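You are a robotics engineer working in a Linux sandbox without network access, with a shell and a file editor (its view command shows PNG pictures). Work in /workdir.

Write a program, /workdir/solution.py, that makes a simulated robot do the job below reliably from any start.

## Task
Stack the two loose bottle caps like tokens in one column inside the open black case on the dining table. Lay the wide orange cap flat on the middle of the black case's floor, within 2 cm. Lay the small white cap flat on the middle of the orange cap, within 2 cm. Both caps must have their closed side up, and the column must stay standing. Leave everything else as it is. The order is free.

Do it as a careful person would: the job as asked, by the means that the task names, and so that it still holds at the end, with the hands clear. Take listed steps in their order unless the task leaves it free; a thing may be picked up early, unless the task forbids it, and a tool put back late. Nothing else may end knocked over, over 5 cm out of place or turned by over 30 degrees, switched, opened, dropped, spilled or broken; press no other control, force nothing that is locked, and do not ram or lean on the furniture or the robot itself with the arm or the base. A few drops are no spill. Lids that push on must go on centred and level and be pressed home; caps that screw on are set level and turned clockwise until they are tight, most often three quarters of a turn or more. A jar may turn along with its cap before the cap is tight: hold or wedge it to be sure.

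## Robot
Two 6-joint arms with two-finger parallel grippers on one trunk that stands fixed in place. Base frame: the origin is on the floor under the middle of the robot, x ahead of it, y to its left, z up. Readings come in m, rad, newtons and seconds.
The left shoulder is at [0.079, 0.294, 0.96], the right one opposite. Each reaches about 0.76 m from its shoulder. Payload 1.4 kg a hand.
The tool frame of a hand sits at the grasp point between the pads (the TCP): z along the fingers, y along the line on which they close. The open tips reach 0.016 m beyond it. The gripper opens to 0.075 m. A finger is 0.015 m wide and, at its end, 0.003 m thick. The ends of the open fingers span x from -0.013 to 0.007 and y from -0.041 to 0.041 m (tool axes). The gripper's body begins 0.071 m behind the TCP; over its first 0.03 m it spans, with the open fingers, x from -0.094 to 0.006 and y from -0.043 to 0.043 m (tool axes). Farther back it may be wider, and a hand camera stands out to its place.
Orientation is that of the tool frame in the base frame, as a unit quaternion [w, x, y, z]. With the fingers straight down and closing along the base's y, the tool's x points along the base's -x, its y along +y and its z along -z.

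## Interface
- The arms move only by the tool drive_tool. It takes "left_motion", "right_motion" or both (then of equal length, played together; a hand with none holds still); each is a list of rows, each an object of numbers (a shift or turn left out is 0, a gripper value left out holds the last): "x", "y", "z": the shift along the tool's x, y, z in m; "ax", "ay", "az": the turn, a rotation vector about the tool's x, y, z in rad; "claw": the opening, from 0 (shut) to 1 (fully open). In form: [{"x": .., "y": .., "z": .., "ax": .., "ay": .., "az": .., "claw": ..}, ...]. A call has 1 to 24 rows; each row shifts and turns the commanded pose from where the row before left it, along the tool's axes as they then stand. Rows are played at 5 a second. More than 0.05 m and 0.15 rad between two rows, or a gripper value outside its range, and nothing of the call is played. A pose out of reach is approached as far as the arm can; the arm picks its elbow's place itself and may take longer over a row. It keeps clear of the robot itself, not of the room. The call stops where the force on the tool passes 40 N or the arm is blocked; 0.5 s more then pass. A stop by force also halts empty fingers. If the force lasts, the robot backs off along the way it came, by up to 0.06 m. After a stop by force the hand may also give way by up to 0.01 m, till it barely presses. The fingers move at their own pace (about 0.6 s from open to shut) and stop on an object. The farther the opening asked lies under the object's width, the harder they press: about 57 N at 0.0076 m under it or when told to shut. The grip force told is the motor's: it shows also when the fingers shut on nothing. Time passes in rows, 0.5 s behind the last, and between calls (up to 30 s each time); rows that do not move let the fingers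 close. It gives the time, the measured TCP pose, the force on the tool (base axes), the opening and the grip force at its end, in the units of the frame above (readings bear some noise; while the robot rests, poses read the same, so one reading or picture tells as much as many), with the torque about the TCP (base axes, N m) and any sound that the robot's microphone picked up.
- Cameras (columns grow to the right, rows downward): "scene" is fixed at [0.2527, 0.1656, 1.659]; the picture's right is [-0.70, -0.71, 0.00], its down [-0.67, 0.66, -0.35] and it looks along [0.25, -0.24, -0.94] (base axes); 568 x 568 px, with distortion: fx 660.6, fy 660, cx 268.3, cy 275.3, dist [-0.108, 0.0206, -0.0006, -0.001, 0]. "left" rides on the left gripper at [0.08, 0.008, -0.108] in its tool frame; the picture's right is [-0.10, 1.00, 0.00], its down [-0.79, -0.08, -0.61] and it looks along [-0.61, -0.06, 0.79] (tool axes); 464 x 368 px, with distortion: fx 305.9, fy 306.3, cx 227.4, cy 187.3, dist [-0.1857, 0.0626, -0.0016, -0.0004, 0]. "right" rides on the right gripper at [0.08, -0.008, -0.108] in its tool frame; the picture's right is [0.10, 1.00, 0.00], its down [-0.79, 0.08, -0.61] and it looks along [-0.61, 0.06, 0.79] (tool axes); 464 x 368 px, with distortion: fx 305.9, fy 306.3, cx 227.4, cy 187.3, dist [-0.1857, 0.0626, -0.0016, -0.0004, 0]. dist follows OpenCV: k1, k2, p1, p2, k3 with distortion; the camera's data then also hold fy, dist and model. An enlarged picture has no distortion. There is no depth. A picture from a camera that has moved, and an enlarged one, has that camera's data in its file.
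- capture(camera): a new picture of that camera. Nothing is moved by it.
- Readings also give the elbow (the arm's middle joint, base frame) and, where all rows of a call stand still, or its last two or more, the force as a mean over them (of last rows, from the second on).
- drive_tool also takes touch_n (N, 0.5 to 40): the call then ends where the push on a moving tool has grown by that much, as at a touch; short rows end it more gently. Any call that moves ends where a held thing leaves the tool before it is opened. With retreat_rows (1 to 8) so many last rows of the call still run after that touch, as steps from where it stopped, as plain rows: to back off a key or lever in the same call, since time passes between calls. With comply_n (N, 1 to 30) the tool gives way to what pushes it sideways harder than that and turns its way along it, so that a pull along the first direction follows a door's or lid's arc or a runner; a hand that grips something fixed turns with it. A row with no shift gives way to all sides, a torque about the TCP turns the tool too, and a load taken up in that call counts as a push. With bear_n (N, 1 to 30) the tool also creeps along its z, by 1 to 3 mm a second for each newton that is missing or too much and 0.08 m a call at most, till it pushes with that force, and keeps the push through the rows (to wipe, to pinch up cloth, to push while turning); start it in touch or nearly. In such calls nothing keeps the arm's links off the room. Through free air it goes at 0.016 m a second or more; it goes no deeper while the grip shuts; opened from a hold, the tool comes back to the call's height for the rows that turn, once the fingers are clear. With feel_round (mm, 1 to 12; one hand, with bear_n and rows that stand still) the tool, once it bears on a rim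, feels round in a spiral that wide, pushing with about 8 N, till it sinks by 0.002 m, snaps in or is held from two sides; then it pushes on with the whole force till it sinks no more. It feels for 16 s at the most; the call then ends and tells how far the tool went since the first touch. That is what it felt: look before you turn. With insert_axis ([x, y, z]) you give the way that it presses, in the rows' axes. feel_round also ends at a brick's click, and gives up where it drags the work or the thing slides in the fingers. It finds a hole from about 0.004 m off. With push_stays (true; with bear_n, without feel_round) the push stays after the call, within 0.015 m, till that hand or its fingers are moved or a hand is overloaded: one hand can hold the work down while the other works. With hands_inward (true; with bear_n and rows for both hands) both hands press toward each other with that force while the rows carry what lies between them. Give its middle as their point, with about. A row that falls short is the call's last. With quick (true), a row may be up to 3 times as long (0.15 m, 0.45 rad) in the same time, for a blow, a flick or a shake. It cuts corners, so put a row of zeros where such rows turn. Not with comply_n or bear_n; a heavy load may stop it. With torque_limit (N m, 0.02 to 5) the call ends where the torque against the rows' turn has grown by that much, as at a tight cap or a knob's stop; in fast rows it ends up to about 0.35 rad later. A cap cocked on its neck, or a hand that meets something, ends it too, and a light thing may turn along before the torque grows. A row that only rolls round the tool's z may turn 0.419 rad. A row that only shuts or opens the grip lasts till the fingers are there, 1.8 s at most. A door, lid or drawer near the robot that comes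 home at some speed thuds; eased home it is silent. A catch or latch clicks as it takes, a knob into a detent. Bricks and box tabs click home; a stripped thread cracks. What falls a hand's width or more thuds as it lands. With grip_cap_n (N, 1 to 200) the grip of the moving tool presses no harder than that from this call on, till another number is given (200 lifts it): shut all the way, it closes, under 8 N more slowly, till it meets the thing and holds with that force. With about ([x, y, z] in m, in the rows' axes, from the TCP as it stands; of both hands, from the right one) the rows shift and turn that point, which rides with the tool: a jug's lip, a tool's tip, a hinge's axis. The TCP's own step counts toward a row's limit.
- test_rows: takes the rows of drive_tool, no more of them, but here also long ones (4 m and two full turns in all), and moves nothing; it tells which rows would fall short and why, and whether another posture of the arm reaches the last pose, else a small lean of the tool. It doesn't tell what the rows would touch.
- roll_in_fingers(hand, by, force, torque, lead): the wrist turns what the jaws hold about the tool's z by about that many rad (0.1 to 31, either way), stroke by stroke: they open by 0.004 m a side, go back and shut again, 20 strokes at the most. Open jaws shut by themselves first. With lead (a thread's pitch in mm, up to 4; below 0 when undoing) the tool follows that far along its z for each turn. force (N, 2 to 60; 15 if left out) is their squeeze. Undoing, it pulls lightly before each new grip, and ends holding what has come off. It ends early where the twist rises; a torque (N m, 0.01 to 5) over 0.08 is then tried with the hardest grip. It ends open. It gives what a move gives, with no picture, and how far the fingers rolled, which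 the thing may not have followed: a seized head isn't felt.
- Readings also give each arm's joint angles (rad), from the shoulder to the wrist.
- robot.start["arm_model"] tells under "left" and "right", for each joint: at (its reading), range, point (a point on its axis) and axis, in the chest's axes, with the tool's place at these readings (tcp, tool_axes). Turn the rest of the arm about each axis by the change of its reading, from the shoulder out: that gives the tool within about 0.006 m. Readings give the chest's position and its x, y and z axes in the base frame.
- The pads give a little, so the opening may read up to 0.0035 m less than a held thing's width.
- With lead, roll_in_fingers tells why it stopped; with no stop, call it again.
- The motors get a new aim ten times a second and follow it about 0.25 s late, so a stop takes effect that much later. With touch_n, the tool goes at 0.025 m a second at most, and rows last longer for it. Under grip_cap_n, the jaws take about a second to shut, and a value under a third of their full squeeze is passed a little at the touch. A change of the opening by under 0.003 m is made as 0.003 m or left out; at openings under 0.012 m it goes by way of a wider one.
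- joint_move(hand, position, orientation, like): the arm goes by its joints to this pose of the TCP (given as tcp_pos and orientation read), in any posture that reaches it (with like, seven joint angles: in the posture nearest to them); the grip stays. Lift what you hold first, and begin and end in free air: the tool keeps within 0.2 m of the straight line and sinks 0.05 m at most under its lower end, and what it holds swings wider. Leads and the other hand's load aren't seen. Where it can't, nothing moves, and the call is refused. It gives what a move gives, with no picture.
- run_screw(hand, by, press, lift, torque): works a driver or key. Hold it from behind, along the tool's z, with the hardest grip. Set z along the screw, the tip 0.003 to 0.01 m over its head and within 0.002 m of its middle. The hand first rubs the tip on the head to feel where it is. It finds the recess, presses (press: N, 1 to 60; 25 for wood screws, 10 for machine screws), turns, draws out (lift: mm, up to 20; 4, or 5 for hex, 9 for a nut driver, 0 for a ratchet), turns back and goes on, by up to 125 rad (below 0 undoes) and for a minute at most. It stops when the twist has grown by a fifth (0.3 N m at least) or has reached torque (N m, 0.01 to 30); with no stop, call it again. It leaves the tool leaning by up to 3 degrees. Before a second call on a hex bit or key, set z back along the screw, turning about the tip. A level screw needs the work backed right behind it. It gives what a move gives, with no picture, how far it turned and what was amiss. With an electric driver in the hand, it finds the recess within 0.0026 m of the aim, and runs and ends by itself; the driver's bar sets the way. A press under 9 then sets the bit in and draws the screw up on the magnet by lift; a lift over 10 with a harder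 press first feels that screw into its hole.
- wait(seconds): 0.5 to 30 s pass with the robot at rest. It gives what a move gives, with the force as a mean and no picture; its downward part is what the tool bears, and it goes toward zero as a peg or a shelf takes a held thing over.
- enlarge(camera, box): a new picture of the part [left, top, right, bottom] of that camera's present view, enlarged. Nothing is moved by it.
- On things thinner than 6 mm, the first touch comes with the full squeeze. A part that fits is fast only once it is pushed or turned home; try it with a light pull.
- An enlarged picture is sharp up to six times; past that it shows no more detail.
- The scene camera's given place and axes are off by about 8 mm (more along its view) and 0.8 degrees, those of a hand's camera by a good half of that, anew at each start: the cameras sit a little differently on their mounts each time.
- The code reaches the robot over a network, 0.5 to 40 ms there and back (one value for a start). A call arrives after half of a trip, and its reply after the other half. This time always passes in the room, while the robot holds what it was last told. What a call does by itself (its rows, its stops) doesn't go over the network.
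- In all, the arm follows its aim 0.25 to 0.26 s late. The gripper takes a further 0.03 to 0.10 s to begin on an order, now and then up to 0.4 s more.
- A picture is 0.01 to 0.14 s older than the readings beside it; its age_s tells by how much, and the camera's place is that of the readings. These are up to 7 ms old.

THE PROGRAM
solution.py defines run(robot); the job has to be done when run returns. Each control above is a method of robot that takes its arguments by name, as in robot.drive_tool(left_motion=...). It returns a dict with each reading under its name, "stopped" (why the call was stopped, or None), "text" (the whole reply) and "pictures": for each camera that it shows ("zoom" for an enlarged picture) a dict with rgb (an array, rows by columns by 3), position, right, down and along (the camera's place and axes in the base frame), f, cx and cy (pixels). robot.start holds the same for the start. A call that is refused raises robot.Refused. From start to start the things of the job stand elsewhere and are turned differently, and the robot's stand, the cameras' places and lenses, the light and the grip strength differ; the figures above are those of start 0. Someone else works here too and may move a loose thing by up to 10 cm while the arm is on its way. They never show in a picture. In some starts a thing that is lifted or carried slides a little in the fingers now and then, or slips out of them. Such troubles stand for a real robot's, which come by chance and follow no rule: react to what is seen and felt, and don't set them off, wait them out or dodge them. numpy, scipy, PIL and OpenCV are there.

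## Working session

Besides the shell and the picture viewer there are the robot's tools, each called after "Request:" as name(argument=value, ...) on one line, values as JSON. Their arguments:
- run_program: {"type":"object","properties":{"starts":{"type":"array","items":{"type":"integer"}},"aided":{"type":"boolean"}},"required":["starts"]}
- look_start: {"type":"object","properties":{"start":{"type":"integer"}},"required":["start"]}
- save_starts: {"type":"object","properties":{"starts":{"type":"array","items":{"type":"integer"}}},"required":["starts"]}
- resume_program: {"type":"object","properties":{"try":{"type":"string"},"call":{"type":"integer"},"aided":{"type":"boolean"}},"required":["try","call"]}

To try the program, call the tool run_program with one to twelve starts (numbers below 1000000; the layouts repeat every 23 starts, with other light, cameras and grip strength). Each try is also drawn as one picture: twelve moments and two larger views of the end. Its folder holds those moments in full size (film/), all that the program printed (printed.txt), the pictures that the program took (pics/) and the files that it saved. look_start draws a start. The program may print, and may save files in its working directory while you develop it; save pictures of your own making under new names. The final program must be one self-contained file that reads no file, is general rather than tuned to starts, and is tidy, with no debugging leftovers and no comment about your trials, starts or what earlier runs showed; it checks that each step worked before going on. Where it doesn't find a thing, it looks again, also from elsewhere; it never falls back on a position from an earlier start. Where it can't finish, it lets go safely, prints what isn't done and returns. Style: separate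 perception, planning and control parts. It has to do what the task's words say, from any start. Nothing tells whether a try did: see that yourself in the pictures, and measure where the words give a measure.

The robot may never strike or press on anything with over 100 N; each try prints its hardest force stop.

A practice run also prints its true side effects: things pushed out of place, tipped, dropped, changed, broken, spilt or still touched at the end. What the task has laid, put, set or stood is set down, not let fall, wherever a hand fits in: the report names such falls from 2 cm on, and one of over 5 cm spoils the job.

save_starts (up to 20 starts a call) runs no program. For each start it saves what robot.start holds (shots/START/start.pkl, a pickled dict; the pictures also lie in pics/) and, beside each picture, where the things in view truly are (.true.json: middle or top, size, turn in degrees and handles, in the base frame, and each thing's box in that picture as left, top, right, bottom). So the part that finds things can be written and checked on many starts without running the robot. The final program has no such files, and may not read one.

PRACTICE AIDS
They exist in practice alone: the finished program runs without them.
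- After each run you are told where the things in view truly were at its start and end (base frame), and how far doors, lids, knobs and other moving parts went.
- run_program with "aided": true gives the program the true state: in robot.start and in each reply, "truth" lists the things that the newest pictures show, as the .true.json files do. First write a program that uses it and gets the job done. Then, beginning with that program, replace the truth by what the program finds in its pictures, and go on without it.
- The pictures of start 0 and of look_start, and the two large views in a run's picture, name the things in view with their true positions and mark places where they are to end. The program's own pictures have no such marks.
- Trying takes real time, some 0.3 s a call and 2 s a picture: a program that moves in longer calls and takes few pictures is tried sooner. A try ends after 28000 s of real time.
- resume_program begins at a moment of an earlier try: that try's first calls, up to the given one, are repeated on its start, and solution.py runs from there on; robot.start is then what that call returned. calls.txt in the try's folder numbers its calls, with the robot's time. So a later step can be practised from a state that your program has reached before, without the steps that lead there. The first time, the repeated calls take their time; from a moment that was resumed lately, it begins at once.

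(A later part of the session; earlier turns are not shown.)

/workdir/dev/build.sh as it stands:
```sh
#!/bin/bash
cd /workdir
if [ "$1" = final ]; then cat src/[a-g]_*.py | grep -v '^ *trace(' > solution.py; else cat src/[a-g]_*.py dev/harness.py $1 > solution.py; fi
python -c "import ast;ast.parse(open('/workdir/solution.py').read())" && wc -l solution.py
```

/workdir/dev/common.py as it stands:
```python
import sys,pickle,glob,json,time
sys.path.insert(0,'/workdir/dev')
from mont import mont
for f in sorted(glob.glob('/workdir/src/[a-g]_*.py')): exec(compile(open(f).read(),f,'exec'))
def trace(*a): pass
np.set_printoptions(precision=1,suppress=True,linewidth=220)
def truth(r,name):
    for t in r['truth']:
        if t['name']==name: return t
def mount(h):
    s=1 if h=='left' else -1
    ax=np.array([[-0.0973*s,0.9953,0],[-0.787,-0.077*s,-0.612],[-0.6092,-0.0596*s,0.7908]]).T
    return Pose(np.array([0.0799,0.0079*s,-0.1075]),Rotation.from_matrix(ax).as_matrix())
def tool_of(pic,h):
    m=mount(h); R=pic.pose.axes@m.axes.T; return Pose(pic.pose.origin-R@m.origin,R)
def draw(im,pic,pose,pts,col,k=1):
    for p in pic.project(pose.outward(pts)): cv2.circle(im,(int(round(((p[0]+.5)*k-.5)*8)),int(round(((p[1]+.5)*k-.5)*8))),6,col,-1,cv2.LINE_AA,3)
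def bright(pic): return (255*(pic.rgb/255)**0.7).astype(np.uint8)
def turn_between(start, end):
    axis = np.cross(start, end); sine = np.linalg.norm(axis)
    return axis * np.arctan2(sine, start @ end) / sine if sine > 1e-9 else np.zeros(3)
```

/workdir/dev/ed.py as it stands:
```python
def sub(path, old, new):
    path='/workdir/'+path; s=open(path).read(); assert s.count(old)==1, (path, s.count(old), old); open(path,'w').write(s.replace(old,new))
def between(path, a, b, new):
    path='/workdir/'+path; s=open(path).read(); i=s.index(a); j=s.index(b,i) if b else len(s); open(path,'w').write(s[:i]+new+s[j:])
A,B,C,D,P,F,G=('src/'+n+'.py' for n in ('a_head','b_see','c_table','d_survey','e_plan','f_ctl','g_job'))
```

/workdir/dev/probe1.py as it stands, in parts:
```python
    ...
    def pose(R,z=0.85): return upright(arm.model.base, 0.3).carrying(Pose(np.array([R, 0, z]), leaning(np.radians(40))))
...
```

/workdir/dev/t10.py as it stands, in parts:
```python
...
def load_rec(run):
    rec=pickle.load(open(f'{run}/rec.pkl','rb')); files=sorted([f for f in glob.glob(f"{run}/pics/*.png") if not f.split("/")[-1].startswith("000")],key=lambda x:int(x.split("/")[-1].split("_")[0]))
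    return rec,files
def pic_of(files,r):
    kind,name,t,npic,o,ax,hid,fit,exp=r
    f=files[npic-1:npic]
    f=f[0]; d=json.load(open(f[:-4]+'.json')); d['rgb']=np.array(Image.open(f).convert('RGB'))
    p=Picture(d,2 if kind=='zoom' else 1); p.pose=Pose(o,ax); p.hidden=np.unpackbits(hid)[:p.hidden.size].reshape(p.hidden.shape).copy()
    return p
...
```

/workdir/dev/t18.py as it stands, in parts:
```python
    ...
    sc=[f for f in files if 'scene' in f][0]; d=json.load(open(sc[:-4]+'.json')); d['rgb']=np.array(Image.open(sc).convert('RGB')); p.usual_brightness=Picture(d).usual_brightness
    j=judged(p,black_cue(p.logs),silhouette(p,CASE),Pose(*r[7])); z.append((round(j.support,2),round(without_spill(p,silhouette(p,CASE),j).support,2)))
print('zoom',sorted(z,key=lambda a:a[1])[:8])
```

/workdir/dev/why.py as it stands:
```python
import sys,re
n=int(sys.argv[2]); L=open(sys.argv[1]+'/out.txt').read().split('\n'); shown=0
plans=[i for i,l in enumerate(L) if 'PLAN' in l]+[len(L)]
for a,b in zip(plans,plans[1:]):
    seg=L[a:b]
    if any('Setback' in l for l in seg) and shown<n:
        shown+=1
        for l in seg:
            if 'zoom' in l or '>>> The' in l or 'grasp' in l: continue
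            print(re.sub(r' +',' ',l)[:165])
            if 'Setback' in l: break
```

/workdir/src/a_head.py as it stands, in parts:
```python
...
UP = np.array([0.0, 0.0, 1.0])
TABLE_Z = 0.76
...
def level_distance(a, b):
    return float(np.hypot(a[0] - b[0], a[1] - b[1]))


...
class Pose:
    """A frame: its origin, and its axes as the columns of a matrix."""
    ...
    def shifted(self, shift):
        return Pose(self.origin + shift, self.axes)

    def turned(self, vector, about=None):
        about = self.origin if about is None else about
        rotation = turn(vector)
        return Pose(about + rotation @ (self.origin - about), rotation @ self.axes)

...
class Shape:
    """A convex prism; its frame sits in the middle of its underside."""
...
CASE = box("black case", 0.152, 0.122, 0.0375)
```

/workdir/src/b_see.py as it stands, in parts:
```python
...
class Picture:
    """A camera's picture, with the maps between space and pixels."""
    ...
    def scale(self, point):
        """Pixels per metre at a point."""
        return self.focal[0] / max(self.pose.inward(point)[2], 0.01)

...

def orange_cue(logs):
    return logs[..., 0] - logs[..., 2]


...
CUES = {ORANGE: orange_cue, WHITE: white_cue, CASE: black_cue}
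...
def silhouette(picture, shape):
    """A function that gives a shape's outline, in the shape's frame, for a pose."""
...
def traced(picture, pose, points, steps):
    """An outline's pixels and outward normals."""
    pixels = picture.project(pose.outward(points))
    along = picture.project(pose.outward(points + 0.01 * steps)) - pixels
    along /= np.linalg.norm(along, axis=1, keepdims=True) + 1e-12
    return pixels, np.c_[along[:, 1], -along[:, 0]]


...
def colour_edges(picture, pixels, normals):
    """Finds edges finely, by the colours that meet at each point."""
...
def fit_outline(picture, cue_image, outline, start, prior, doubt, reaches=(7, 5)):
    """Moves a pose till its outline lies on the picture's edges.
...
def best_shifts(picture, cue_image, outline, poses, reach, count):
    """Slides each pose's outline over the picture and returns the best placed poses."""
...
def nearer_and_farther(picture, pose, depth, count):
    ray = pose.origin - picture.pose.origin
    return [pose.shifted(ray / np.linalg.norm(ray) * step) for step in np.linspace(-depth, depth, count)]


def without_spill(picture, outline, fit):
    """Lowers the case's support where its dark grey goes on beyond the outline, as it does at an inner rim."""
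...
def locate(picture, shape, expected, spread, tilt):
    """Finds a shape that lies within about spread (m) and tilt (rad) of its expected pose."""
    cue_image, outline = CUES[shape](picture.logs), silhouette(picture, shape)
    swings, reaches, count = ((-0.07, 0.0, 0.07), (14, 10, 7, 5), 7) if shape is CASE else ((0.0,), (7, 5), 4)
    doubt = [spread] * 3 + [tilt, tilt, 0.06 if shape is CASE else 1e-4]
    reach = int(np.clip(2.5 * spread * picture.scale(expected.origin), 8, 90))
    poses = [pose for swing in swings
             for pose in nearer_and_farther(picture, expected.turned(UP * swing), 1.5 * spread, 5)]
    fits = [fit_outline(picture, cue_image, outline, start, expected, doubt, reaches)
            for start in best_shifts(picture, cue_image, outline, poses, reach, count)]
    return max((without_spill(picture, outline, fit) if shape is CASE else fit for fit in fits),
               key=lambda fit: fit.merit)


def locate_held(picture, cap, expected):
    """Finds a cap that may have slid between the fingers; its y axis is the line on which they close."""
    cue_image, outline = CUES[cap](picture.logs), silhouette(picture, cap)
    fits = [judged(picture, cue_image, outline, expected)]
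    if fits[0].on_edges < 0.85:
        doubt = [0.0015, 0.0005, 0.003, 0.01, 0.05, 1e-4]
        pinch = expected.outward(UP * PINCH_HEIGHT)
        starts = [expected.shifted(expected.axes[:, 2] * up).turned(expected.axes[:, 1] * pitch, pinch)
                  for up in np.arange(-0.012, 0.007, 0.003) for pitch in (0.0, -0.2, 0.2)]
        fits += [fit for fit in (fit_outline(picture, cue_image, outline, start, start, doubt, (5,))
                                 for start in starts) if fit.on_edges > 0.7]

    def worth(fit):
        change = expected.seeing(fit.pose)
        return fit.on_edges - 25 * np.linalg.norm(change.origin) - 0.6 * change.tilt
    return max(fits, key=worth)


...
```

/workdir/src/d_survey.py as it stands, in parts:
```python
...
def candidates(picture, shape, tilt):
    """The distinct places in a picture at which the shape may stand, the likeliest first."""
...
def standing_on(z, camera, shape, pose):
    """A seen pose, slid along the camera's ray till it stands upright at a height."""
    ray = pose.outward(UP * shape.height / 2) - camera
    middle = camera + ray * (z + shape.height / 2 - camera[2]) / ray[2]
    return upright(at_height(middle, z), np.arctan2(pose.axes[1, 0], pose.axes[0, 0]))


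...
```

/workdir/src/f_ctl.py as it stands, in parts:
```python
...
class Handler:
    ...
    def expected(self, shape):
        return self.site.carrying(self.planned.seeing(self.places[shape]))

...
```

Request:
run_program(starts=[70001,70002,70003,70004,70005,70006,70007,70008,70009,70010,70011,70012])

```text
start 70001: the program ran to its end; ended at 330 s after 203 calls; force stops 0; side effects: none; picture: runs/019_start70001/film.png
truly, at the start (base frame, m): detergent bottle cap middle [0.347, 0.218, 0.77], turned -45.0 degrees; black case top [0.612, 0.11, 0.764], turned 153.0 degrees; lotion bottle cap middle [0.418, 0.289, 0.769], turned -45.0 degrees; aa battery middle [0.298, 0.31, 0.767], turned -45.0 degrees; storage case middle [0.612, 0.11, 0.779], turned 153.0 degrees; plastic carrier bag middle [0.595, 0.457, 0.806]
truly, at the end (base frame, m): detergent bottle cap middle [0.611, 0.111, 0.774], turned -3.0 degrees; black case top [0.613, 0.11, 0.764], turned 153.0 degrees; lotion bottle cap middle [0.609, 0.112, 0.793], turned -48.0 degrees; aa battery middle [0.298, 0.31, 0.767], turned -45.0 degrees; plastic carrier bag middle [0.595, 0.457, 0.806]
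The left hand moves the orange cap to the black case.
Setback: the black case is not where it was.
The left hand moves the orange cap to the black case.
Setback: the black case is not where it was.
The left hand moves the orange cap to the black case.
Setback: the black case is not where it was.
The left hand moves the orange cap to the black case.
The left hand moves the white cap to the orange cap.
Setback: the black case is not where it was.
The left hand moves the white cap to the orange cap.
The orange cap lies 3 mm from the middle of the black case.
The white cap lies 3 mm from the middle of the orange cap.

start 70002: the program ran to its end; ended at 124 s after 84 calls; force stops 0; side effects: none; picture: runs/019_start70002/film.png
truly, at the start (base frame, m): detergent bottle cap middle [0.308, 0.116, 0.77], turned -45.0 degrees; black case top [0.531, -0.057, 0.764], turned 76.0 degrees; lotion bottle cap middle [0.379, 0.187, 0.769], turned -45.0 degrees; aa battery middle [0.259, 0.208, 0.767], turned -45.0 degrees; plastic carrier bag middle [0.489, 0.422, 0.806]; storage case middle [0.531, -0.057, 0.779], turned 76.0 degrees; overshoe pouch middle [0.695, 0.237, 0.769], turned -105.0 degrees
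truly, at the end (base frame, m): detergent bottle cap middle [0.538, -0.057, 0.774], turned -96.0 degrees; black case top [0.531, -0.057, 0.764], turned 76.0 degrees; lotion bottle cap middle [0.54, -0.054, 0.793], turned -79.0 degrees; plastic carrier bag middle [0.489, 0.422, 0.806]; aa battery middle [0.259, 0.208, 0.767], turned -45.0 degrees
The right hand moves the orange cap to the black case.
The right hand moves the white cap to the orange cap.
The orange cap lies 6 mm from the middle of the black case.
The white cap lies 4 mm from the middle of the orange cap.

start 70003: the program ran to its end; ended at 120 s after 80 calls; force stops 0; side effects: none; picture: runs/019_start70003/film.png
truly, at the start (base frame, m): detergent bottle cap middle [0.528, 0.061, 0.77], turned -45.0 degrees; black case top [0.631, -0.011, 0.764], turned -143.0 degrees; lotion bottle cap middle [0.598, 0.132, 0.769], turned -45.0 degrees; aa battery middle [0.478, 0.153, 0.767], turned -45.0 degrees; storage case middle [0.631, -0.011, 0.779], turned -143.0 degrees; plastic carrier bag middle [0.595, 0.387, 0.806]
truly, at the end (base frame, m): detergent bottle cap middle [0.635, -0.017, 0.774], turned -63.0 degrees; black case top [0.631, -0.011, 0.764], turned -143.0 degrees; lotion bottle cap middle [0.634, -0.018, 0.793], turned -54.0 degrees; plastic carrier bag middle [0.595, 0.387, 0.805]
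The left hand moves the orange cap to the black case.
The left hand moves the white cap to the orange cap.
The orange cap lies 7 mm from the middle of the black case.
The white cap lies 2 mm from the middle of the orange cap.

start 70004: the program ran to its end; ended at 113 s after 75 calls; force stops 0; side effects: none; picture: runs/019_start70004/film.png
truly, at the start (base frame, m): detergent bottle cap middle [0.334, 0.161, 0.77], turned -45.0 degrees; black case top [0.612, 0.019, 0.764], turned -118.0 degrees; lotion bottle cap middle [0.404, 0.232, 0.769], turned -45.0 degrees; aa battery middle [0.284, 0.253, 0.767], turned -45.0 degrees; plastic carrier bag middle [0.524, 0.457, 0.806]; storage case middle [0.612, 0.019, 0.779], turned -118.0 degrees
truly, at the end (base frame, m): detergent bottle cap middle [0.619, 0.016, 0.774], turned -52.0 degrees; black case top [0.612, 0.019, 0.764], turned -118.0 degrees; lotion bottle cap middle [0.622, 0.013, 0.793], turned -80.0 degrees; plastic carrier bag middle [0.524, 0.457, 0.805]; aa battery middle [0.284, 0.253, 0.767], turned -45.0 degrees
The left hand moves the orange cap to the black case.
The left hand moves the white cap to the orange cap.
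The orange cap lies 9 mm from the middle of the black case.
The white cap lies 4 mm from the middle of the orange cap.

start 70005: the program ran to its end; ended at 128 s after 83 calls; force stops 0; side effects: none; picture: runs/019_start70005/film.png
truly, at the start (base frame, m): detergent bottle cap middle [0.392, 0.103, 0.77], turned -45.0 degrees; black case top [0.555, -0.032, 0.764], turned 137.0 degrees; lotion bottle cap middle [0.463, 0.173, 0.769], turned -45.0 degrees; aa battery middle [0.343, 0.194, 0.767], turned -45.0 degrees; plastic carrier bag middle [0.56, 0.422, 0.806]; storage case middle [0.555, -0.032, 0.779], turned 137.0 degrees
truly, at the end (base frame, m): detergent bottle cap middle [0.556, -0.03, 0.774], turned -70.0 degrees; black case top [0.555, -0.032, 0.764], turned 137.0 degrees; lotion bottle cap middle [0.556, -0.034, 0.793], turned -60.0 degrees; plastic carrier bag middle [0.56, 0.422, 0.806]; aa battery middle [0.343, 0.194, 0.767], turned -45.0 degrees
The right hand moves the orange cap to the black case.
The left hand moves the white cap to the orange cap.
The orange cap lies 1 mm from the middle of the black case.
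The white cap lies 4 mm from the middle of the orange cap.

start 70006: the program ran to its end; ended at 102 s after 66 calls; force stops 0; side effects: none; picture: runs/019_start70006/film.png
truly, at the start (base frame, m): detergent bottle cap middle [0.342, 0.082, 0.77], turned -45.0 degrees; black case top [0.477, -0.013, 0.764], turned 75.0 degrees; lotion bottle cap middle [0.413, 0.153, 0.769], turned -45.0 degrees; aa battery middle [0.293, 0.174, 0.767], turned -45.0 degrees; storage case middle [0.477, -0.013, 0.779], turned 75.0 degrees; plastic carrier bag middle [0.524, 0.387, 0.806]; overshoe pouch middle [0.73, 0.202, 0.769], turned -105.0 degrees
truly, at the end (base frame, m): detergent bottle cap middle [0.477, -0.013, 0.774], turned -40.0 degrees; black case top [0.477, -0.013, 0.764], turned 75.0 degrees; lotion bottle cap middle [0.474, -0.012, 0.793], turned -61.0 degrees; plastic carrier bag middle [0.524, 0.387, 0.805]; aa battery middle [0.293, 0.174, 0.767], turned -45.0 degrees
The left hand moves the orange cap to the black case.
The left hand moves the white cap to the orange cap.
The orange cap lies 1 mm from the middle of the black case.
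The white cap lies 3 mm from the middle of the orange cap.

start 70007: the program ran to its end; ended at 114 s after 75 calls; force stops 0; side effects: none; picture: runs/019_start70007/film.png
truly, at the start (base frame, m): detergent bottle cap middle [0.275, 0.149, 0.77], turned -45.0 degrees; black case top [0.504, -0.053, 0.764], turned 90.0 degrees; lotion bottle cap middle [0.346, 0.22, 0.769], turned -45.0 degrees; aa battery middle [0.226, 0.241, 0.767], turned -45.0 degrees; plastic carrier bag middle [0.489, 0.422, 0.806]; storage case middle [0.504, -0.053, 0.779], turned 90.0 degrees; overshoe pouch middle [0.695, 0.237, 0.769], turned -105.0 degrees
truly, at the end (base frame, m): detergent bottle cap middle [0.507, -0.054, 0.774], turned -114.0 degrees; black case top [0.504, -0.053, 0.764], turned 90.0 degrees; lotion bottle cap middle [0.507, -0.057, 0.793], turned -96.0 degrees; plastic carrier bag middle [0.489, 0.422, 0.805]; aa battery middle [0.226, 0.241, 0.767], turned -45.0 degrees
The right hand moves the orange cap to the black case.
The right hand moves the white cap to the orange cap.
The orange cap lies 3 mm from the middle of the black case.
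The white cap lies 3 mm from the middle of the orange cap.

start 70008: the program ran to its end; ended at 125 s after 76 calls; force stops 0; side effects: none; picture: runs/019_start70008/film.png
truly, at the start (base frame, m): detergent bottle cap middle [0.314, 0.181, 0.77], turned -45.0 degrees; black case top [0.573, -0.035, 0.764], turned -89.0 degrees; lotion bottle cap middle [0.385, 0.252, 0.769], turned -45.0 degrees; aa battery middle [0.265, 0.273, 0.767], turned -45.0 degrees; plastic carrier bag middle [0.524, 0.457, 0.806]; storage case middle [0.573, -0.035, 0.779], turned -89.0 degrees
truly, at the end (base frame, m): detergent bottle cap middle [0.575, -0.035, 0.774], turned -73.0 degrees; black case top [0.573, -0.035, 0.764], turned -89.0 degrees; lotion bottle cap middle [0.574, -0.033, 0.793], turned -61.0 degrees; plastic carrier bag middle [0.524, 0.457, 0.805]; aa battery middle [0.265, 0.273, 0.767], turned -45.0 degrees
The right hand moves the orange cap to the black case.
The left hand moves the white cap to the orange cap.
The orange cap lies 2 mm from the middle of the black case.
The white cap lies 2 mm from the middle of the orange cap.

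start 70009: the program ran to its end; ended at 122 s after 81 calls; force stops 0; side effects: none; picture: runs/019_start70009/film.png
truly, at the start (base frame, m): detergent bottle cap middle [0.334, 0.161, 0.77], turned -45.0 degrees; black case top [0.583, -0.07, 0.764], turned 81.0 degrees; lotion bottle cap middle [0.405, 0.231, 0.769], turned -45.0 degrees; aa battery middle [0.285, 0.252, 0.767], turned -45.0 degrees; plastic carrier bag middle [0.56, 0.422, 0.806]; storage case middle [0.583, -0.07, 0.779], turned 81.0 degrees; overshoe pouch middle [0.766, 0.237, 0.769], turned -105.0 degrees
truly, at the end (base frame, m): detergent bottle cap middle [0.591, -0.067, 0.774], turned -94.0 degrees; black case top [0.583, -0.07, 0.764], turned 81.0 degrees; lotion bottle cap middle [0.596, -0.065, 0.793], turned -78.0 degrees; aa battery middle [0.285, 0.252, 0.767], turned -45.0 degrees; plastic carrier bag middle [0.56, 0.422, 0.806]
The right hand moves the orange cap to the black case.
The right hand moves the white cap to the orange cap.
The orange cap lies 7 mm from the middle of the black case.
The white cap lies 5 mm from the middle of the orange cap.

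start 70010: the program ran to its end; ended at 154 s after 98 calls; force stops 0; side effects: none; picture: runs/019_start70010/film.png
truly, at the start (base frame, m): detergent bottle cap middle [0.351, 0.144, 0.77], turned -45.0 degrees; black case top [0.557, -0.1, 0.764], turned 42.0 degrees; lotion bottle cap middle [0.422, 0.214, 0.769], turned -45.0 degrees; aa battery middle [0.302, 0.235, 0.767], turned -45.0 degrees; storage case middle [0.557, -0.1, 0.779], turned 42.0 degrees; plastic carrier bag middle [0.524, 0.457, 0.806]
truly, at the end (base frame, m): detergent bottle cap middle [0.56, -0.099, 0.774], turned -56.0 degrees; black case top [0.557, -0.1, 0.764], turned 42.0 degrees; lotion bottle cap middle [0.559, -0.099, 0.793], turned -79.0 degrees; plastic carrier bag middle [0.524, 0.457, 0.806]; aa battery middle [0.302, 0.235, 0.767], turned -45.0 degrees
The right hand moves the orange cap to the black case.
Setback: the fingers did not get round the orange cap.
The left hand moves the orange cap to the black case.
The right hand moves the white cap to the orange cap.
The orange cap lies 3 mm from the middle of the black case.
The white cap lies 2 mm from the middle of the orange cap.

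start 70011: the program ran to its end; ended at 119 s after 75 calls; force stops 0; side effects: none; picture: runs/019_start70011/film.png
truly, at the start (base frame, m): detergent bottle cap middle [0.305, 0.19, 0.77], turned -45.0 degrees; black case top [0.53, -0.001, 0.764], turned 103.0 degrees; lotion bottle cap middle [0.376, 0.26, 0.769], turned -45.0 degrees; aa battery middle [0.256, 0.281, 0.767], turned -45.0 degrees; plastic carrier bag middle [0.524, 0.458, 0.806]; storage case middle [0.53, -0.001, 0.779], turned 103.0 degrees
truly, at the end (base frame, m): detergent bottle cap middle [0.53, 0.0, 0.774], turned -80.0 degrees; black case top [0.53, -0.001, 0.764], turned 103.0 degrees; lotion bottle cap middle [0.531, -0.001, 0.793], turned -71.0 degrees; aa battery middle [0.256, 0.281, 0.767], turned -45.0 degrees; plastic carrier bag middle [0.524, 0.457, 0.805]
The right hand moves the orange cap to the black case.
The left hand moves the white cap to the orange cap.
The orange cap lies 1 mm from the middle of the black case.
The white cap lies 1 mm from the middle of the orange cap.

start 70012: the program ran to its end; ended at 117 s after 75 calls; force stops 0; side effects: none; picture: runs/019_start70012/film.png
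truly, at the start (base frame, m): detergent bottle cap middle [0.439, 0.043, 0.77], turned -45.0 degrees; black case top [0.639, -0.076, 0.764], turned -163.0 degrees; lotion bottle cap middle [0.51, 0.114, 0.769], turned -45.0 degrees; aa battery middle [0.39, 0.135, 0.767], turned -45.0 degrees; plastic carrier bag middle [0.524, 0.387, 0.806]; overshoe pouch middle [0.73, 0.202, 0.769], turned -105.0 degrees; storage case middle [0.639, -0.076, 0.779], turned -163.0 degrees
truly, at the end (base frame, m): detergent bottle cap middle [0.639, -0.075, 0.774], turned -69.0 degrees; black case top [0.639, -0.076, 0.764], turned -163.0 degrees; lotion bottle cap middle [0.634, -0.078, 0.793], turned -70.0 degrees; plastic carrier bag middle [0.524, 0.387, 0.806]; aa battery middle [0.39, 0.135, 0.767], turned -45.0 degrees
The right hand moves the orange cap to the black case.
The right hand moves the white cap to the orange cap.
The orange cap lies 2 mm from the middle of the black case.
The white cap lies 6 mm from the middle of the orange cap.
```

```bash
cd /workdir && cp solution.py dev/final_v1.py && dev/build.sh
```

```text
1389 solution.py
```

Request:
run_program(starts=[70001,70010])

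```text
start 70001: the program ran to its end; ended at 163 s after 105 calls; force stops 0; side effects: none; picture: runs/020_start70001/film.png
truly, at the start (base frame, m): detergent bottle cap middle [0.347, 0.218, 0.77], turned -45.0 degrees; black case top [0.612, 0.11, 0.764], turned 153.0 degrees; lotion bottle cap middle [0.418, 0.289, 0.769], turned -45.0 degrees; aa battery middle [0.298, 0.31, 0.767], turned -45.0 degrees; storage case middle [0.612, 0.11, 0.779], turned 153.0 degrees; plastic carrier bag middle [0.595, 0.457, 0.806]
truly, at the end (base frame, m): detergent bottle cap middle [0.61, 0.113, 0.774], turned -18.0 degrees; black case top [0.612, 0.11, 0.764], turned 153.0 degrees; lotion bottle cap middle [0.606, 0.115, 0.793], turned -33.0 degrees; aa battery middle [0.298, 0.31, 0.767], turned -45.0 degrees; plastic carrier bag middle [0.595, 0.457, 0.806]
The left hand moves the orange cap to the black case.
Setback: the black case is not where it was.
The left hand moves the orange cap to the black case.
The left hand moves the white cap to the orange cap.
The orange cap lies 4 mm from the middle of the black case.
The white cap lies 5 mm from the middle of the orange cap.

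start 70010: the program ran to its end; ended at 119 s after 73 calls; force stops 0; side effects: none; picture: runs/020_start70010/film.png
truly, at the start (base frame, m): detergent bottle cap middle [0.351, 0.144, 0.77], turned -45.0 degrees; black case top [0.557, -0.1, 0.764], turned 42.0 degrees; lotion bottle cap middle [0.422, 0.214, 0.769], turned -45.0 degrees; aa battery middle [0.302, 0.235, 0.767], turned -45.0 degrees; storage case middle [0.557, -0.1, 0.779], turned 42.0 degrees; plastic carrier bag middle [0.524, 0.457, 0.806]
truly, at the end (base frame, m): detergent bottle cap middle [0.555, -0.101, 0.774], turned -95.0 degrees; black case top [0.557, -0.1, 0.764], turned 42.0 degrees; lotion bottle cap middle [0.553, -0.1, 0.793], turned -79.0 degrees; plastic carrier bag middle [0.524, 0.457, 0.806]; aa battery middle [0.302, 0.235, 0.767], turned -45.0 degrees
The right hand moves the orange cap to the black case.
The right hand moves the white cap to the orange cap.
The orange cap lies 2 mm from the middle of the black case.
The white cap lies 3 mm from the middle of the orange cap.
```

```bash
cd /workdir && python dev/why.py runs/020_start70001 1 | grep -v lower | cut -c1-150; grep -E 'find black|PLAN' runs/020_start70001/out.txt | cut -c1-160; T=$(grep 'find black' runs/020_start70001/out.txt | sed 's/^\[ *\([0-9.]*\)\].*/\1/'); python dev/t10.py runs/020_start70001 $T; ls runs/019_start70010/pics | grep png | tr '\n' ' '; sed -n 14,40p runs/019_start70010/calls.txt | cut -c1-200
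```

```text
[ 8.7] PLAN orange cap black case left lean 34 take -32 (0.1, gap 0.075) put -19 (0.6) h 0.820 cost 0.7 [621.6 104.6 764. ]
[ 14.8] move left [312.5 235.6 885. ] err [2.1 0.1 3. ] elbow 2.43 twist 0.0 gap 75.1 F [0.7, 0.7, 1.5]
[ 22.2] fingers 0.94 [ 4.7 0.4 -0.9]
[ 22.2] find orange cap sup 0.94 vis 0.92 d [-10.4 15. -11.3] [ 0.8 1.9 -0. ] at [344.4 224. 748.7] tilt 2.1
[ 25.1] move left [332.6 231.9 812.5] err [-1.5 2.7 -0.7] elbow 2.61 twist 0.0 gap 75.1 F [-0.9, -0.5, 0.9]
[ 25.1] find orange cap sup 0.82 vis 1.00 d [ 4.2 -3.4 0.4] [1.2 1. 0. ] at [348.6 220.7 749. ] tilt 3.6
[ 27.6] move left [344.3 223.3 770.6] err [ 1.6 -1.9 -0.7] elbow 2.59 twist 0.0 gap 75.1 F [-2.3, 1.2, 1.6]
[ 27.6] find orange cap sup 0.88 vis 1.00 d [ 2.1 -0.9 2.2] [ 0.3 0.1 -0. ] at [350.9 219.7 751.1] tilt 3.9
[ 29.2] move left [346.6 222.2 772.7] err [ 1.5 -1. 2.2] elbow 2.58 twist 0.0 gap 75.1 F [-0.4, -0.1, -1.8]
[ 29.2] find orange cap sup 0.76 vis 1.00 d [ 0.2 -0.4 -0.2] [ 0.2 0.2 -0. ] at [351.1 219.3 750.9] tilt 4.1
[ 31.0] move left [346.8 221.7 772.5] err [ 0.5 0.2 -0.5] elbow 2.57 twist 0.0 gap 75.1 F [-3.3, 0.5, 1.1]
[ 31.0] find orange cap sup 0.81 vis 1.00 d [-0.2 0.3 0.2] [0.1 0.1 0. ] at [350.9 219.5 751. ] tilt 4.3
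[ 37.1] move left [349.4 219.6 830. ] err [-0.5 1. 0.7] elbow 2.47 twist 0.0 gap 44.4 F [0.0, -0.3, -2.2]
[ 37.1] held orange cap sup 0.92 vis 0.67 d [0. 0. 0.] [0. 0. 0.] at [354. 217.6 811.6] tilt 3.9
[ 41.9] move left [572.8 120.8 837.7] err [-0.1 0.1 1.9] elbow 1.21 twist 0.0 gap 44.4 F [-5.2, 2.1, -0.4]
[ 41.9] held orange cap sup 0.98 vis 0.67 d [0. 0. 0.] [0. 0. 0.] at [578.1 119.2 820.4] tilt 4.6
[ 41.9] find black case sup -0.19 vis 0.77 d [ -8. -13.6 20.1] [-4.6 7.4 1.3] at [635.9 112.7 774.5] tilt 5.6
[ 44.9] move left [572.7 120.8 850. ] err [-1.2 -0.3 -3.4] elbow 1.18 twist 0.0 gap 44.4 F [0.0, 0.2, -1.8]
[ 49.4] move left [349.4 219.6 830. ] err [1.8 0.1 2.4] elbow 2.47 twist 0.0 gap 44.4 F [2.8, -1.0, 0.1]
[ 51.9] move left [346.7 221.8 784.2] err [-3.4 0.3 -1.4] elbow 2.55 twist 0.0 gap 44.4 F [-0.6, -1.1, 1.3]
[ 62.5] move left [346.3 221.5 818.6] err [-1.3 0.9 -2.1] elbow 2.51 twist 0.0 gap 58.3 F [-0.4, 1.0, -2.9]
>>> Setback: the black case is not where it was.
[   8.7] PLAN orange cap black case left lean 34 take -32 (0.1, gap 0.075) put -19 (0.6) h 0.820 cost 0.7 [621.6 104.6 764. ]
[  41.9] find black case sup -0.19 vis 0.77 d [ -8.  -13.6  20.1] [-4.6  7.4  1.3] at [635.9 112.7 774.5] tilt 5.6
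[  68.7] PLAN orange cap black case left lean 37 take -17 (0.0, gap 0.075) put 11 (3.4) h 0.820 cost 3.7 [621.6 104.5 764. ]
[  93.1] find black case sup 0.87 vis 0.60 d [12.7 -6.8 -2.9] [-2.8 -0.  -1.6] at [612.8 116.3 752.9] tilt 4.5
[  95.6] find black case sup 0.73 vis 0.41 d [-0.1 -3.5  0.8] [0.2 0.  0.9] at [614.6 119.4 753.8] tilt 4.4
[ 117.6] PLAN white cap orange cap left lean 37 take -3 (0.0, gap 0.059) put 11 (2.1) h 0.820 cost 2.3 [619.  107.7 784. ]
[ 139.0] find black case sup 0.86 vis 0.65 d [12.  -7.  -2.9] [-2.5 -1.1 -1.7] at [612.5 116.4 752.5] tilt 4.4
000_left.png 000_right.png 000_scene.png 004_scene.png 005_zoom.png 006_zoom.png 007_zoom.png 012_right.png 014_right.png 015_right.png 017_right.png 020_right.png 022_right.png 024_right.png 026_right.png 029_right.png 035_scene.png 036_zoom.png 037_zoom.png 038_zoom.png 043_left.png 045_left.png 046_left.png 048_left.png 051_left.png 055_left.png 057_left.png 060_left.png 062_left.png 080_scene.png 081_zoom.png 082_zoom.png 083_zoom.png 088_right.png 090_right.png 093_right.png 098_right.png 101_right.png 103_right.png 105_right.png 116_scene.png 117_zoom.png 118_zoom.png 119_zoom.png 14 26.8 s capture
15 29.2 s drive_tool
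16 29.2 s capture
17 30.4 s drive_tool
18 30.4 s capture
19 31.4 s drive_tool
20 31.5 s capture
21 32.7 s drive_tool
22 32.7 s capture
23 34.3 s drive_tool
24 34.3 s capture
25 35.5 s wait
26 38.3 s drive_tool
27 43.6 s drive_tool
28 44.6 s drive_tool
29 44.6 s capture
30 46.0 s enlarge
31 46.4 s enlarge
32 46.6 s enlarge
33 51.3 s drive_tool
34 57.0 s drive_tool
35 57.1 s capture
36 58.8 s drive_tool
37 58.8 s capture
38 58.9 s capture
39 61.9 s drive_tool
40 61.9 s capture
```

View /tmp/v.png

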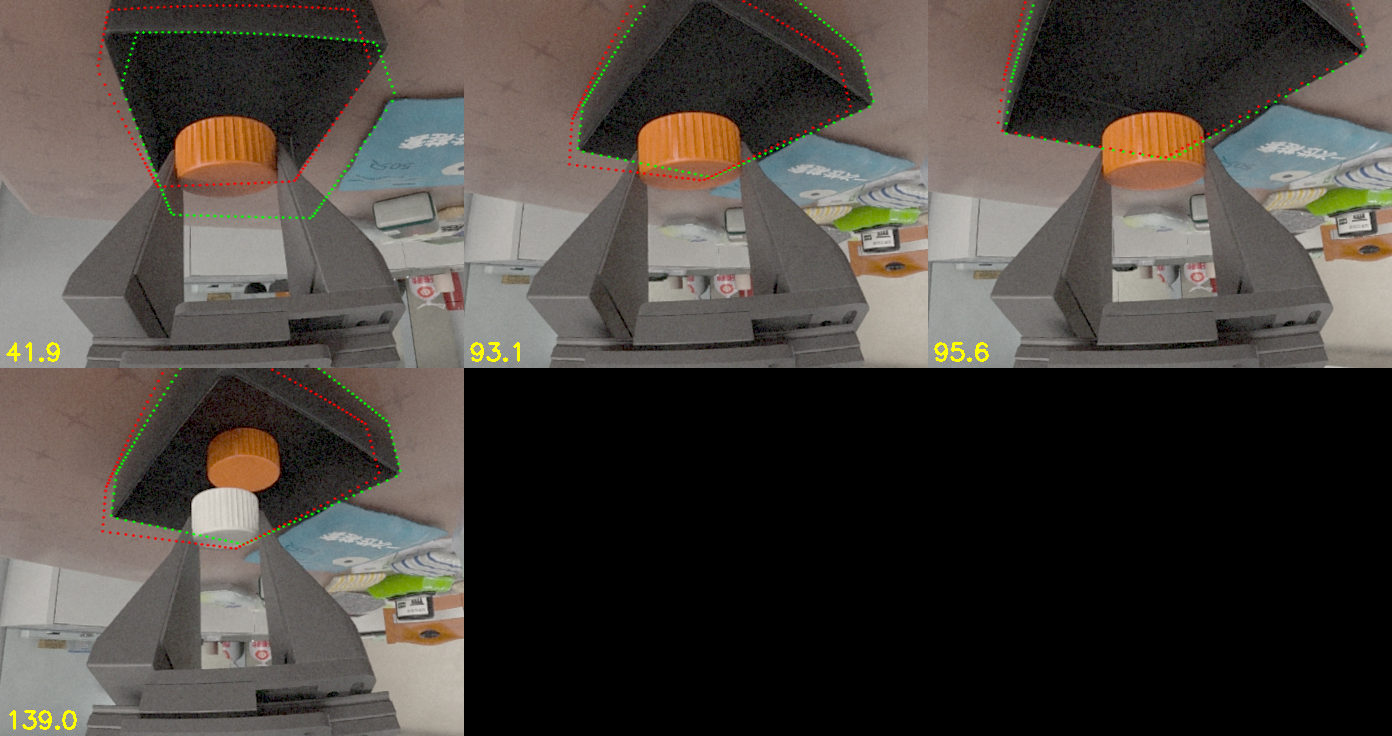

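```bash
cd /workdir && cat > dev/t19.py <<'E'
__name__='x'
exec(open('/workdir/dev/t10.py').read())
cv2.setNumThreads(1)
jobs=[]
for run in sorted(glob.glob('runs/01[12568]_*')+glob.glob('runs/02*')):
    if not glob.glob(run+'/rec.pkl') or run.endswith(('011_start104','012_start123','012_start104')): continue
    rec,files=load_rec(run); lastfind=None
    for r in rec:
        if r[0]=='zoom': lastfind=None
        if r[0]=='find':
            if r[1]=='black case' and lastfind!=r[1]: jobs.append((run,files,r))
            lastfind=r[1]
def variant(picture, expected, spread, tilt, lo, hi, leak, fitclip, count, addexp):
    shape=CASE; cue_image, outline = CUES[shape](picture.logs), silhouette(picture, shape)
    light=cue_image/-0.7-picture.usual_brightness; clipped=(-0.7*((1-leak)*np.clip(light,lo,hi)+leak*light)).astype(np.float32)
    doubt = [spread] * 3 + [tilt, tilt, 0.06]
    reach = int(np.clip(2.5 * spread * picture.scale(expected.origin), 8, 90))
    poses = [pose for swing in (-0.07,0,0.07) for pose in nearer_and_farther(picture, expected.turned(UP * swing), 1.5 * spread, 5)]
    starts=best_shifts(picture, clipped, outline, poses, reach, count)+[expected]*addexp
    fits = [fit_outline(picture, clipped if fitclip else cue_image, outline, start, expected, doubt, (14,10,7,5)) for start in starts]
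    return max((without_spill(picture, outline, fit) for fit in fits), key=lambda fit: fit.merit)
V=eval(sys.argv[1])
def work(j):
    run,files,r=j; p=pic_of(files,r); rng=np.random.default_rng(int(r[2]*10)); out=[]
    es=[Pose(*r[8])]+[Pose(*r[8]).shifted(rng.normal(size=3)*[.01,.01,.005]) for _ in range(2)]
    return [[variant(p,e,0.02,0.05,*v) for e in es] for v in V]
from concurrent.futures import ThreadPoolExecutor
with ThreadPoolExecutor(2) as ex: res=list(ex.map(work,jobs))
for k,v in enumerate(V):
    S=[];E=[];W=[]
    for j,r in zip(jobs,res):
        best=max((f for x in r for f in x),key=lambda f:f.merit)
        for f in r[k]:
            S.append(f.support);E.append(1e3*np.linalg.norm(f.pose.origin-best.pose.origin))
            if f.support<.7: W.append(j[0][-5:])
    S=np.array(S);E=np.array(E); print(v,len(S),'rejected',(S<.7).sum(),'<.8',(S<.8).sum(),'accepted >5mm',((S>=.7)&(E>5)).sum(),'>10',((S>=.7)&(E>10)).sum(),W[:12])
E
time python dev/t19.py "[(-9,9,0,0,7,0),(-9,9,0,0,6,1),(-.3,.7,.1,0,6,1),(-.3,.7,.1,1,6,1),(-.5,.9,.1,1,6,1)]"
```

```text
(-9, 9, 0, 0, 7, 0) 363 rejected 4 <.8 5 accepted >5mm 0 >10 0 ['rt104', 'rt104', 't5003', '70001']
(-9, 9, 0, 0, 6, 1) 363 rejected 4 <.8 5 accepted >5mm 1 >10 0 ['rt104', 'rt104', 't5003', '70001']
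(-0.3, 0.7, 0.1, 0, 6, 1) 363 rejected 3 <.8 5 accepted >5mm 0 >10 0 ['rt104', 'rt104', 't5003']
(-0.3, 0.7, 0.1, 1, 6, 1) 363 rejected 1 <.8 7 accepted >5mm 0 >10 0 ['rt126']
(-0.5, 0.9, 0.1, 1, 6, 1) 363 rejected 3 <.8 3 accepted >5mm 0 >10 0 ['t5003', 't5003', 't5003']
real	3m42.083s
user	4m15.286s
sys	0m26.045s
```

```bash
cd /workdir && python - <<'E'
exec(open('dev/ed.py').read())
between(B,'def orange_cue(logs):','CUES = ','''def orange_cue(picture):
    return picture.logs[..., 0] - picture.logs[..., 2]


def white_cue(picture):
    return 0.5 * (picture.logs[..., 1] - 2.5 * (picture.logs[..., 0] - picture.logs[..., 1]))


def black_cue(picture):
    """High for dark greys; it levels off at both ends, so that inner rims and gaudy things make weak edges."""
    top = picture.logs.max(axis=-1)
    lightness = top + 1.5 * (top - picture.logs.min(axis=-1)) - picture.usual_brightness
    return -0.63 * np.clip(lightness, -0.3, 0.7) - 0.07 * lightness


''')
s=open(B).read().replace('CUES[shape](picture.logs)','CUES[shape](picture)').replace('CUES[cap](picture.logs)','CUES[cap](picture)'); open(B,'w').write(s)
sub(B,'(14, 10, 7, 5), 7) if shape','(14, 10, 7, 5), 6) if shape')
sub(B,'''    fits = [fit_outline(picture, cue_image, outline, start, expected, doubt, reaches)
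            for start in best_shifts(picture, cue_image, outline, poses, reach, count)]''','''    fits = [fit_outline(picture, cue_image, outline, start, expected, doubt, reaches)
            for start in (expected, *best_shifts(picture, cue_image, outline, poses, reach, count))]''')
E
sed -i 's/black_cue(p.logs)/black_cue(p)/' dev/t18.py; python dev/t18.py | sed 's/np.float64//g'
cat > dev/t20.py <<'E'
__name__='x'
exec(open('/workdir/dev/t10.py').read())
cv2.setNumThreads(1)
def load(f,k=1):
    d=json.load(open(f[:-4]+'.json')); d['rgb']=np.array(Image.open(f).convert('RGB')); return Picture(d,k)
def work(run):
    rec,files=load_rec(run); out=[]
    for r in [r for r in rec if r[0]=='zoom' and r[1]=='black case'][:3:2]:
        sc=load([f for f in files[:r[3]] if 'scene' in f][-1]); c=candidates(sc,CASE,1e-4); p=pic_of(files,r); p.usual_brightness=sc.usual_brightness
        f=locate(p,CASE,c[0].pose,0.008,1e-4) if c else None
        a,b=(standing_on(TABLE_Z,p.pose.origin,CASE,q) for q in (f.pose,Pose(*r[7]))) if c else (None,None)
        out.append((round(float(c[0].merit),2) if c else 0,len(c),round(float(f.merit),2) if c else 0,round(1e3*level_distance(a.origin,b.origin),1) if c else 99,run[5:]))
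    return out
from concurrent.futures import ThreadPoolExecutor
runs=[r for r in sorted(glob.glob('runs/01[12678]_*')+glob.glob('runs/020*')) if glob.glob(r+'/rec.pkl')]
with ThreadPoolExecutor(2) as ex: R=sum(ex.map(work,runs),[])
print(len(R)); print('cand',sorted(R)[:5]); print('zoom',sorted(R,key=lambda r:r[2])[:5]); print('moved',sorted(R,key=lambda r:-r[3])[:5])
E
python dev/t20.py
```

```text
unmoved [((0.74), 13, '016_start5003'), ((0.75), 5, '011_start111'), ((0.82), 0, '012_start113'), ((0.82), 0, '016_start5007'), ((0.83), 1, '011_start103'), ((0.83), 1, '011_start108')] changed [((0.75), 5, '011_start111'), ((0.74), 13, '016_start5003'), ((0.94), 3, '016_start5005')]
632 found 305
  k2 sup 0.74 vis 0.44 err 66 dz 14 015_start126
  k2 sup 0.70 vis 0.74 err 16 dz 4 011_start104
  k6 sup 0.72 vis 0.74 err 15 dz 3 011_start104
  k1 sup 0.74 vis 0.68 err 13 dz -4 016_start5003
  k6 sup 0.77 vis 0.82 err 12 dz 9 012_start113
  k1 sup 0.87 vis 0.75 err 12 dz 9 012_start123
  k1 sup 0.75 vis 0.74 err 9 dz -4 011_start104
zoom [((0.72), (0.72)), ((0.78), (0.78)), ((0.78), (0.78)), ((0.79), (0.79)), ((0.81), (0.81)), ((0.93), (0.93)), ((0.94), (0.94)), ((0.95), (0.95))]
114
cand [(0.72, 2, 0.78, 0.8, '016_start5002'), (0.74, 2, 0.84, 0.4, '016_start5002'), (0.75, 2, 0.7, 0.1, '018_start5049'), (0.76, 2, 0.98, 1.1, '012_start120'), (0.76, 4, 0.93, 1.1, '012_start120')]
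zoom [(1.0, 2, 0.0, 308.5, '018_start5055'), (1.0, 1, 0.62, 1.4, '016_start5009'), (1.0, 1, 0.64, 1.4, '016_start5009'), (0.75, 2, 0.7, 0.1, '018_start5049'), (1.0, 2, 0.7, 0.0, '018_start5055')]
moved [(1.0, 2, 0.0, 308.5, '018_start5055'), (0.99, 1, 0.82, 1.6, '018_start5037'), (1.0, 1, 0.64, 1.4, '016_start5009'), (1.0, 1, 0.62, 1.4, '016_start5009'), (0.76, 2, 0.98, 1.1, '012_start120')]
```

```bash
cd /workdir && grep 'zoom black' runs/016_start5009/out.txt runs/018_start5055/out.txt runs/018_start5049/out.txt | cut -c1-140 | head -12; cat > /tmp/e.py <<'E'
__name__='x'
exec(open('/workdir/dev/t10.py').read())
def load(f,k=1):
    d=json.load(open(f[:-4]+'.json')); d['rgb']=np.array(Image.open(f).convert('RGB')); return Picture(d,k)
ims=[]
for run in ('runs/016_start5009','runs/018_start5055','runs/018_start5049','runs/016_start5002'):
    rec,files=load_rec(run); r=[r for r in rec if r[0]=='zoom' and r[1]=='black case'][0]
    sc=load([f for f in files[:r[3]] if 'scene' in f][-1]); c=candidates(sc,CASE,1e-4); p=pic_of(files,r); p.usual_brightness=sc.usual_brightness
    f=locate(p,CASE,c[0].pose,0.008,1e-4); print(f.support,f.on_edges,p.size)
    im=np.ascontiguousarray((255*(p.rgb/255)**0.5).astype(np.uint8)); pixels,normals=traced(p,f.pose,*silhouette(p,CASE)(f.pose)); shift,w=colour_edges(p,pixels,normals)
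    for q,s,x in zip(pixels,shift,w): cv2.circle(im,tuple(int(v) for v in q),1,(0,255,0) if abs(s)<1.3 and x>.35 else (255,0,0) if x>.35 else (0,0,255),-1)
    ims.append(cv2.resize(im,(400,400)))
Image.fromarray(np.hstack(ims)).save('/tmp/v.png')
E
python /tmp/e.py
```

```text
runs/016_start5009/out.txt:[   8.3] zoom black case sup 0.78 vis 1.00 d [501.6 -61.4 762.8] [-0.  -0.  89.8] at [501.6 -61.4 762.8] tilt 0.0
runs/016_start5009/out.txt:[  67.8] zoom black case sup 0.76 vis 1.00 d [501.4 -61.1 763.7] [-0.  -0.  89.8] at [501.4 -61.1 763.7] tilt 0.0
runs/016_start5009/out.txt:[ 115.4] zoom black case sup 0.76 vis 1.00 d [501.4 -61.1 763.6] [-0.  -0.  89.8] at [501.4 -61.1 763.6] tilt 0.0
runs/018_start5055/out.txt:[   8.5] zoom black case sup 0.70 vis 1.00 d [504.  -65.6 768.2] [ 0.   0.  89.5] at [504.  -65.6 768.2] tilt 0.0
runs/018_start5055/out.txt:[   8.5] zoom black case sup 0.16 vis 1.00 d [248.6 -70.2 752.7] [ -0.   -0.  134.8] at [248.6 -70.2 752.7] tilt 
runs/018_start5055/out.txt:[   8.5] zoom black case sup 0.07 vis 1.00 d [182.8 -22.3 733.6] [-0.   0.   3.7] at [182.8 -22.3 733.6] tilt 0.0
runs/018_start5055/out.txt:[  65.5] zoom black case sup 0.70 vis 1.00 d [504.  -65.5 768.2] [ 0.   0.  89.5] at [504.  -65.5 768.2] tilt 0.0
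runs/018_start5055/out.txt:[  65.5] zoom black case sup 0.06 vis 1.00 d [182.2 -22.3 732.7] [-0.   0.   3.8] at [182.2 -22.3 732.7] tilt 0.0
runs/018_start5055/out.txt:[ 114.8] zoom black case sup 0.70 vis 1.00 d [504.8 -61.7 768.4] [ 0.   0.  88.6] at [504.8 -61.7 768.4] tilt 0.0
runs/018_start5055/out.txt:[ 114.8] zoom black case sup 0.19 vis 1.00 d [248.5 -70.1 752.6] [ -0.   -0.  134.8] at [248.5 -70.1 752.6] tilt 
runs/018_start5055/out.txt:[ 174.4] zoom black case sup 0.70 vis 1.00 d [504.9 -61.8 768.6] [ 0.   0.  88.6] at [504.9 -61.8 768.6] tilt 0.0
runs/018_start5055/out.txt:[ 174.4] zoom black case sup 0.06 vis 1.00 d [183.1 -22.2 734.9] [-0.   0.   3.7] at [183.1 -22.2 734.9] tilt 0.0
0.6416666666666667 0.6416666666666667 [284 284]
0.7 0.7 [284 284]
0.7083333333333334 0.7083333333333334 [284 284]
0.8416666666666667 0.8416666666666667 [284 284]
```

View /tmp/v.png

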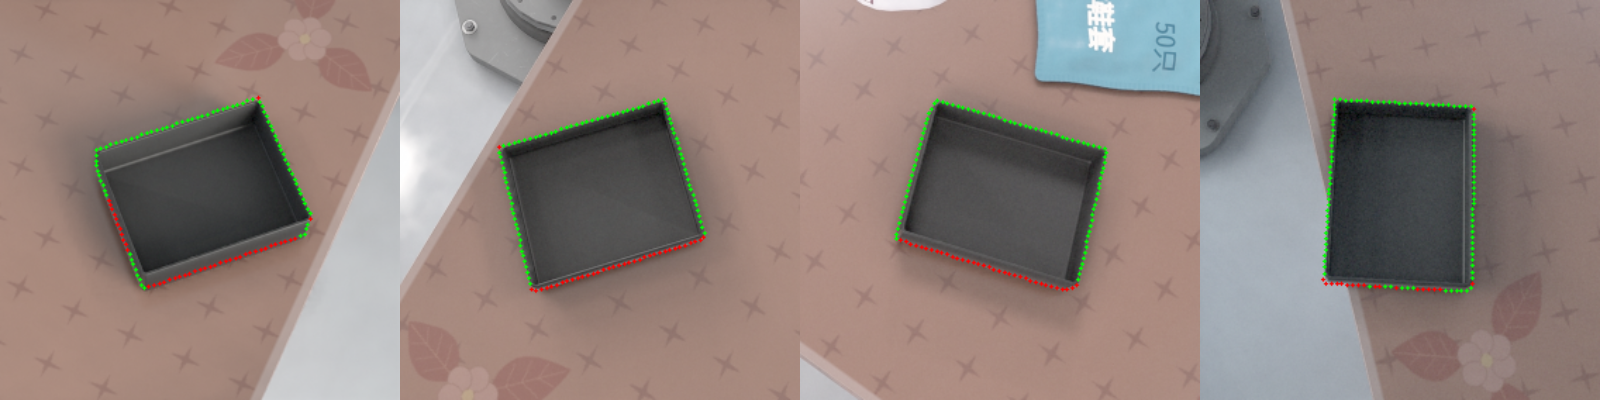

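```bash
cd /workdir && cat > dev/t21.py <<'E'
__name__='x'
exec(open('/workdir/dev/t10.py').read())
cv2.setNumThreads(1)
def load(f,k=1):
    d=json.load(open(f[:-4]+'.json')); d['rgb']=np.array(Image.open(f).convert('RGB')); return Picture(d,k)
data=[]
for run in sorted(glob.glob('runs/01[678]_*')):
    rec,files=load_rec(run); r=[r for r in rec if r[0]=='zoom' and r[1]=='black case'][0]
    sc=load([f for f in files[:r[3]] if 'scene' in f][-1]); p=pic_of(files,r); p.usual_brightness=sc.usual_brightness
    data.append((p,black_cue(p),Pose(*r[7]),1e-4))
    r=[r for r in rec if r[0]=='find' and r[1]=='black case'][-1]; p=pic_of(files,r)
    if '017' not in run: data.append((p,black_cue(p),Pose(*r[7]),0.05))
signs = np.array([[1, 1], [-1, 1], [-1, -1], [1, -1]])
def ev(L,W,H,inset,z0):
    cs=np.vstack([np.c_[signs*[L/2-inset,W/2-inset],np.full(4,z0)],np.c_[signs*[L/2,W/2],np.full(4,H)]])
    Shape.corners=property(lambda s:cs)
    out={1e-4:[],0.05:[]}
    for p,c,pose,t in data:
        f=fit_outline(p,c,silhouette(p,CASE),pose,pose,[.008]*3+[t,t,.06],(5,)); out[t].append(f.support)
    print((L,W,H,inset,z0),*['%.3f min %.2f |'%(np.mean(v),min(v)) for v in out.values()],flush=True)
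for a in eval(sys.argv[1]): ev(*a)
E
python dev/t21.py "[(L,L-.03,.0375,i,z) for L in (.152,.153) for i in (0,.001,.002) for z in (0,.003)]"
```

```text
(0.152, 0.122, 0.0375, 0, 0) 0.922 min 0.70 | 0.944 min 0.82 |
(0.152, 0.122, 0.0375, 0, 0.003) 0.926 min 0.63 | 0.763 min 0.57 |
(0.152, 0.122, 0.0375, 0.001, 0) 0.948 min 0.71 | 0.962 min 0.89 |
(0.152, 0.122, 0.0375, 0.001, 0.003) 0.951 min 0.63 | 0.733 min 0.57 |
(0.152, 0.122, 0.0375, 0.002, 0) 0.940 min 0.63 | 0.918 min 0.81 |
(0.152, 0.122, 0.0375, 0.002, 0.003) 0.923 min 0.62 | 0.820 min 0.54 |
(0.153, 0.123, 0.0375, 0, 0) 0.914 min 0.69 | 0.935 min 0.79 |
(0.153, 0.123, 0.0375, 0, 0.003) 0.924 min 0.69 | 0.835 min 0.65 |
(0.153, 0.123, 0.0375, 0.001, 0) 0.945 min 0.70 | 0.946 min 0.87 |
(0.153, 0.123, 0.0375, 0.001, 0.003) 0.945 min 0.64 | 0.734 min 0.56 |
(0.153, 0.123, 0.0375, 0.002, 0) 0.942 min 0.67 | 0.918 min 0.81 |
(0.153, 0.123, 0.0375, 0.002, 0.003) 0.915 min 0.62 | 0.818 min 0.55 |
```

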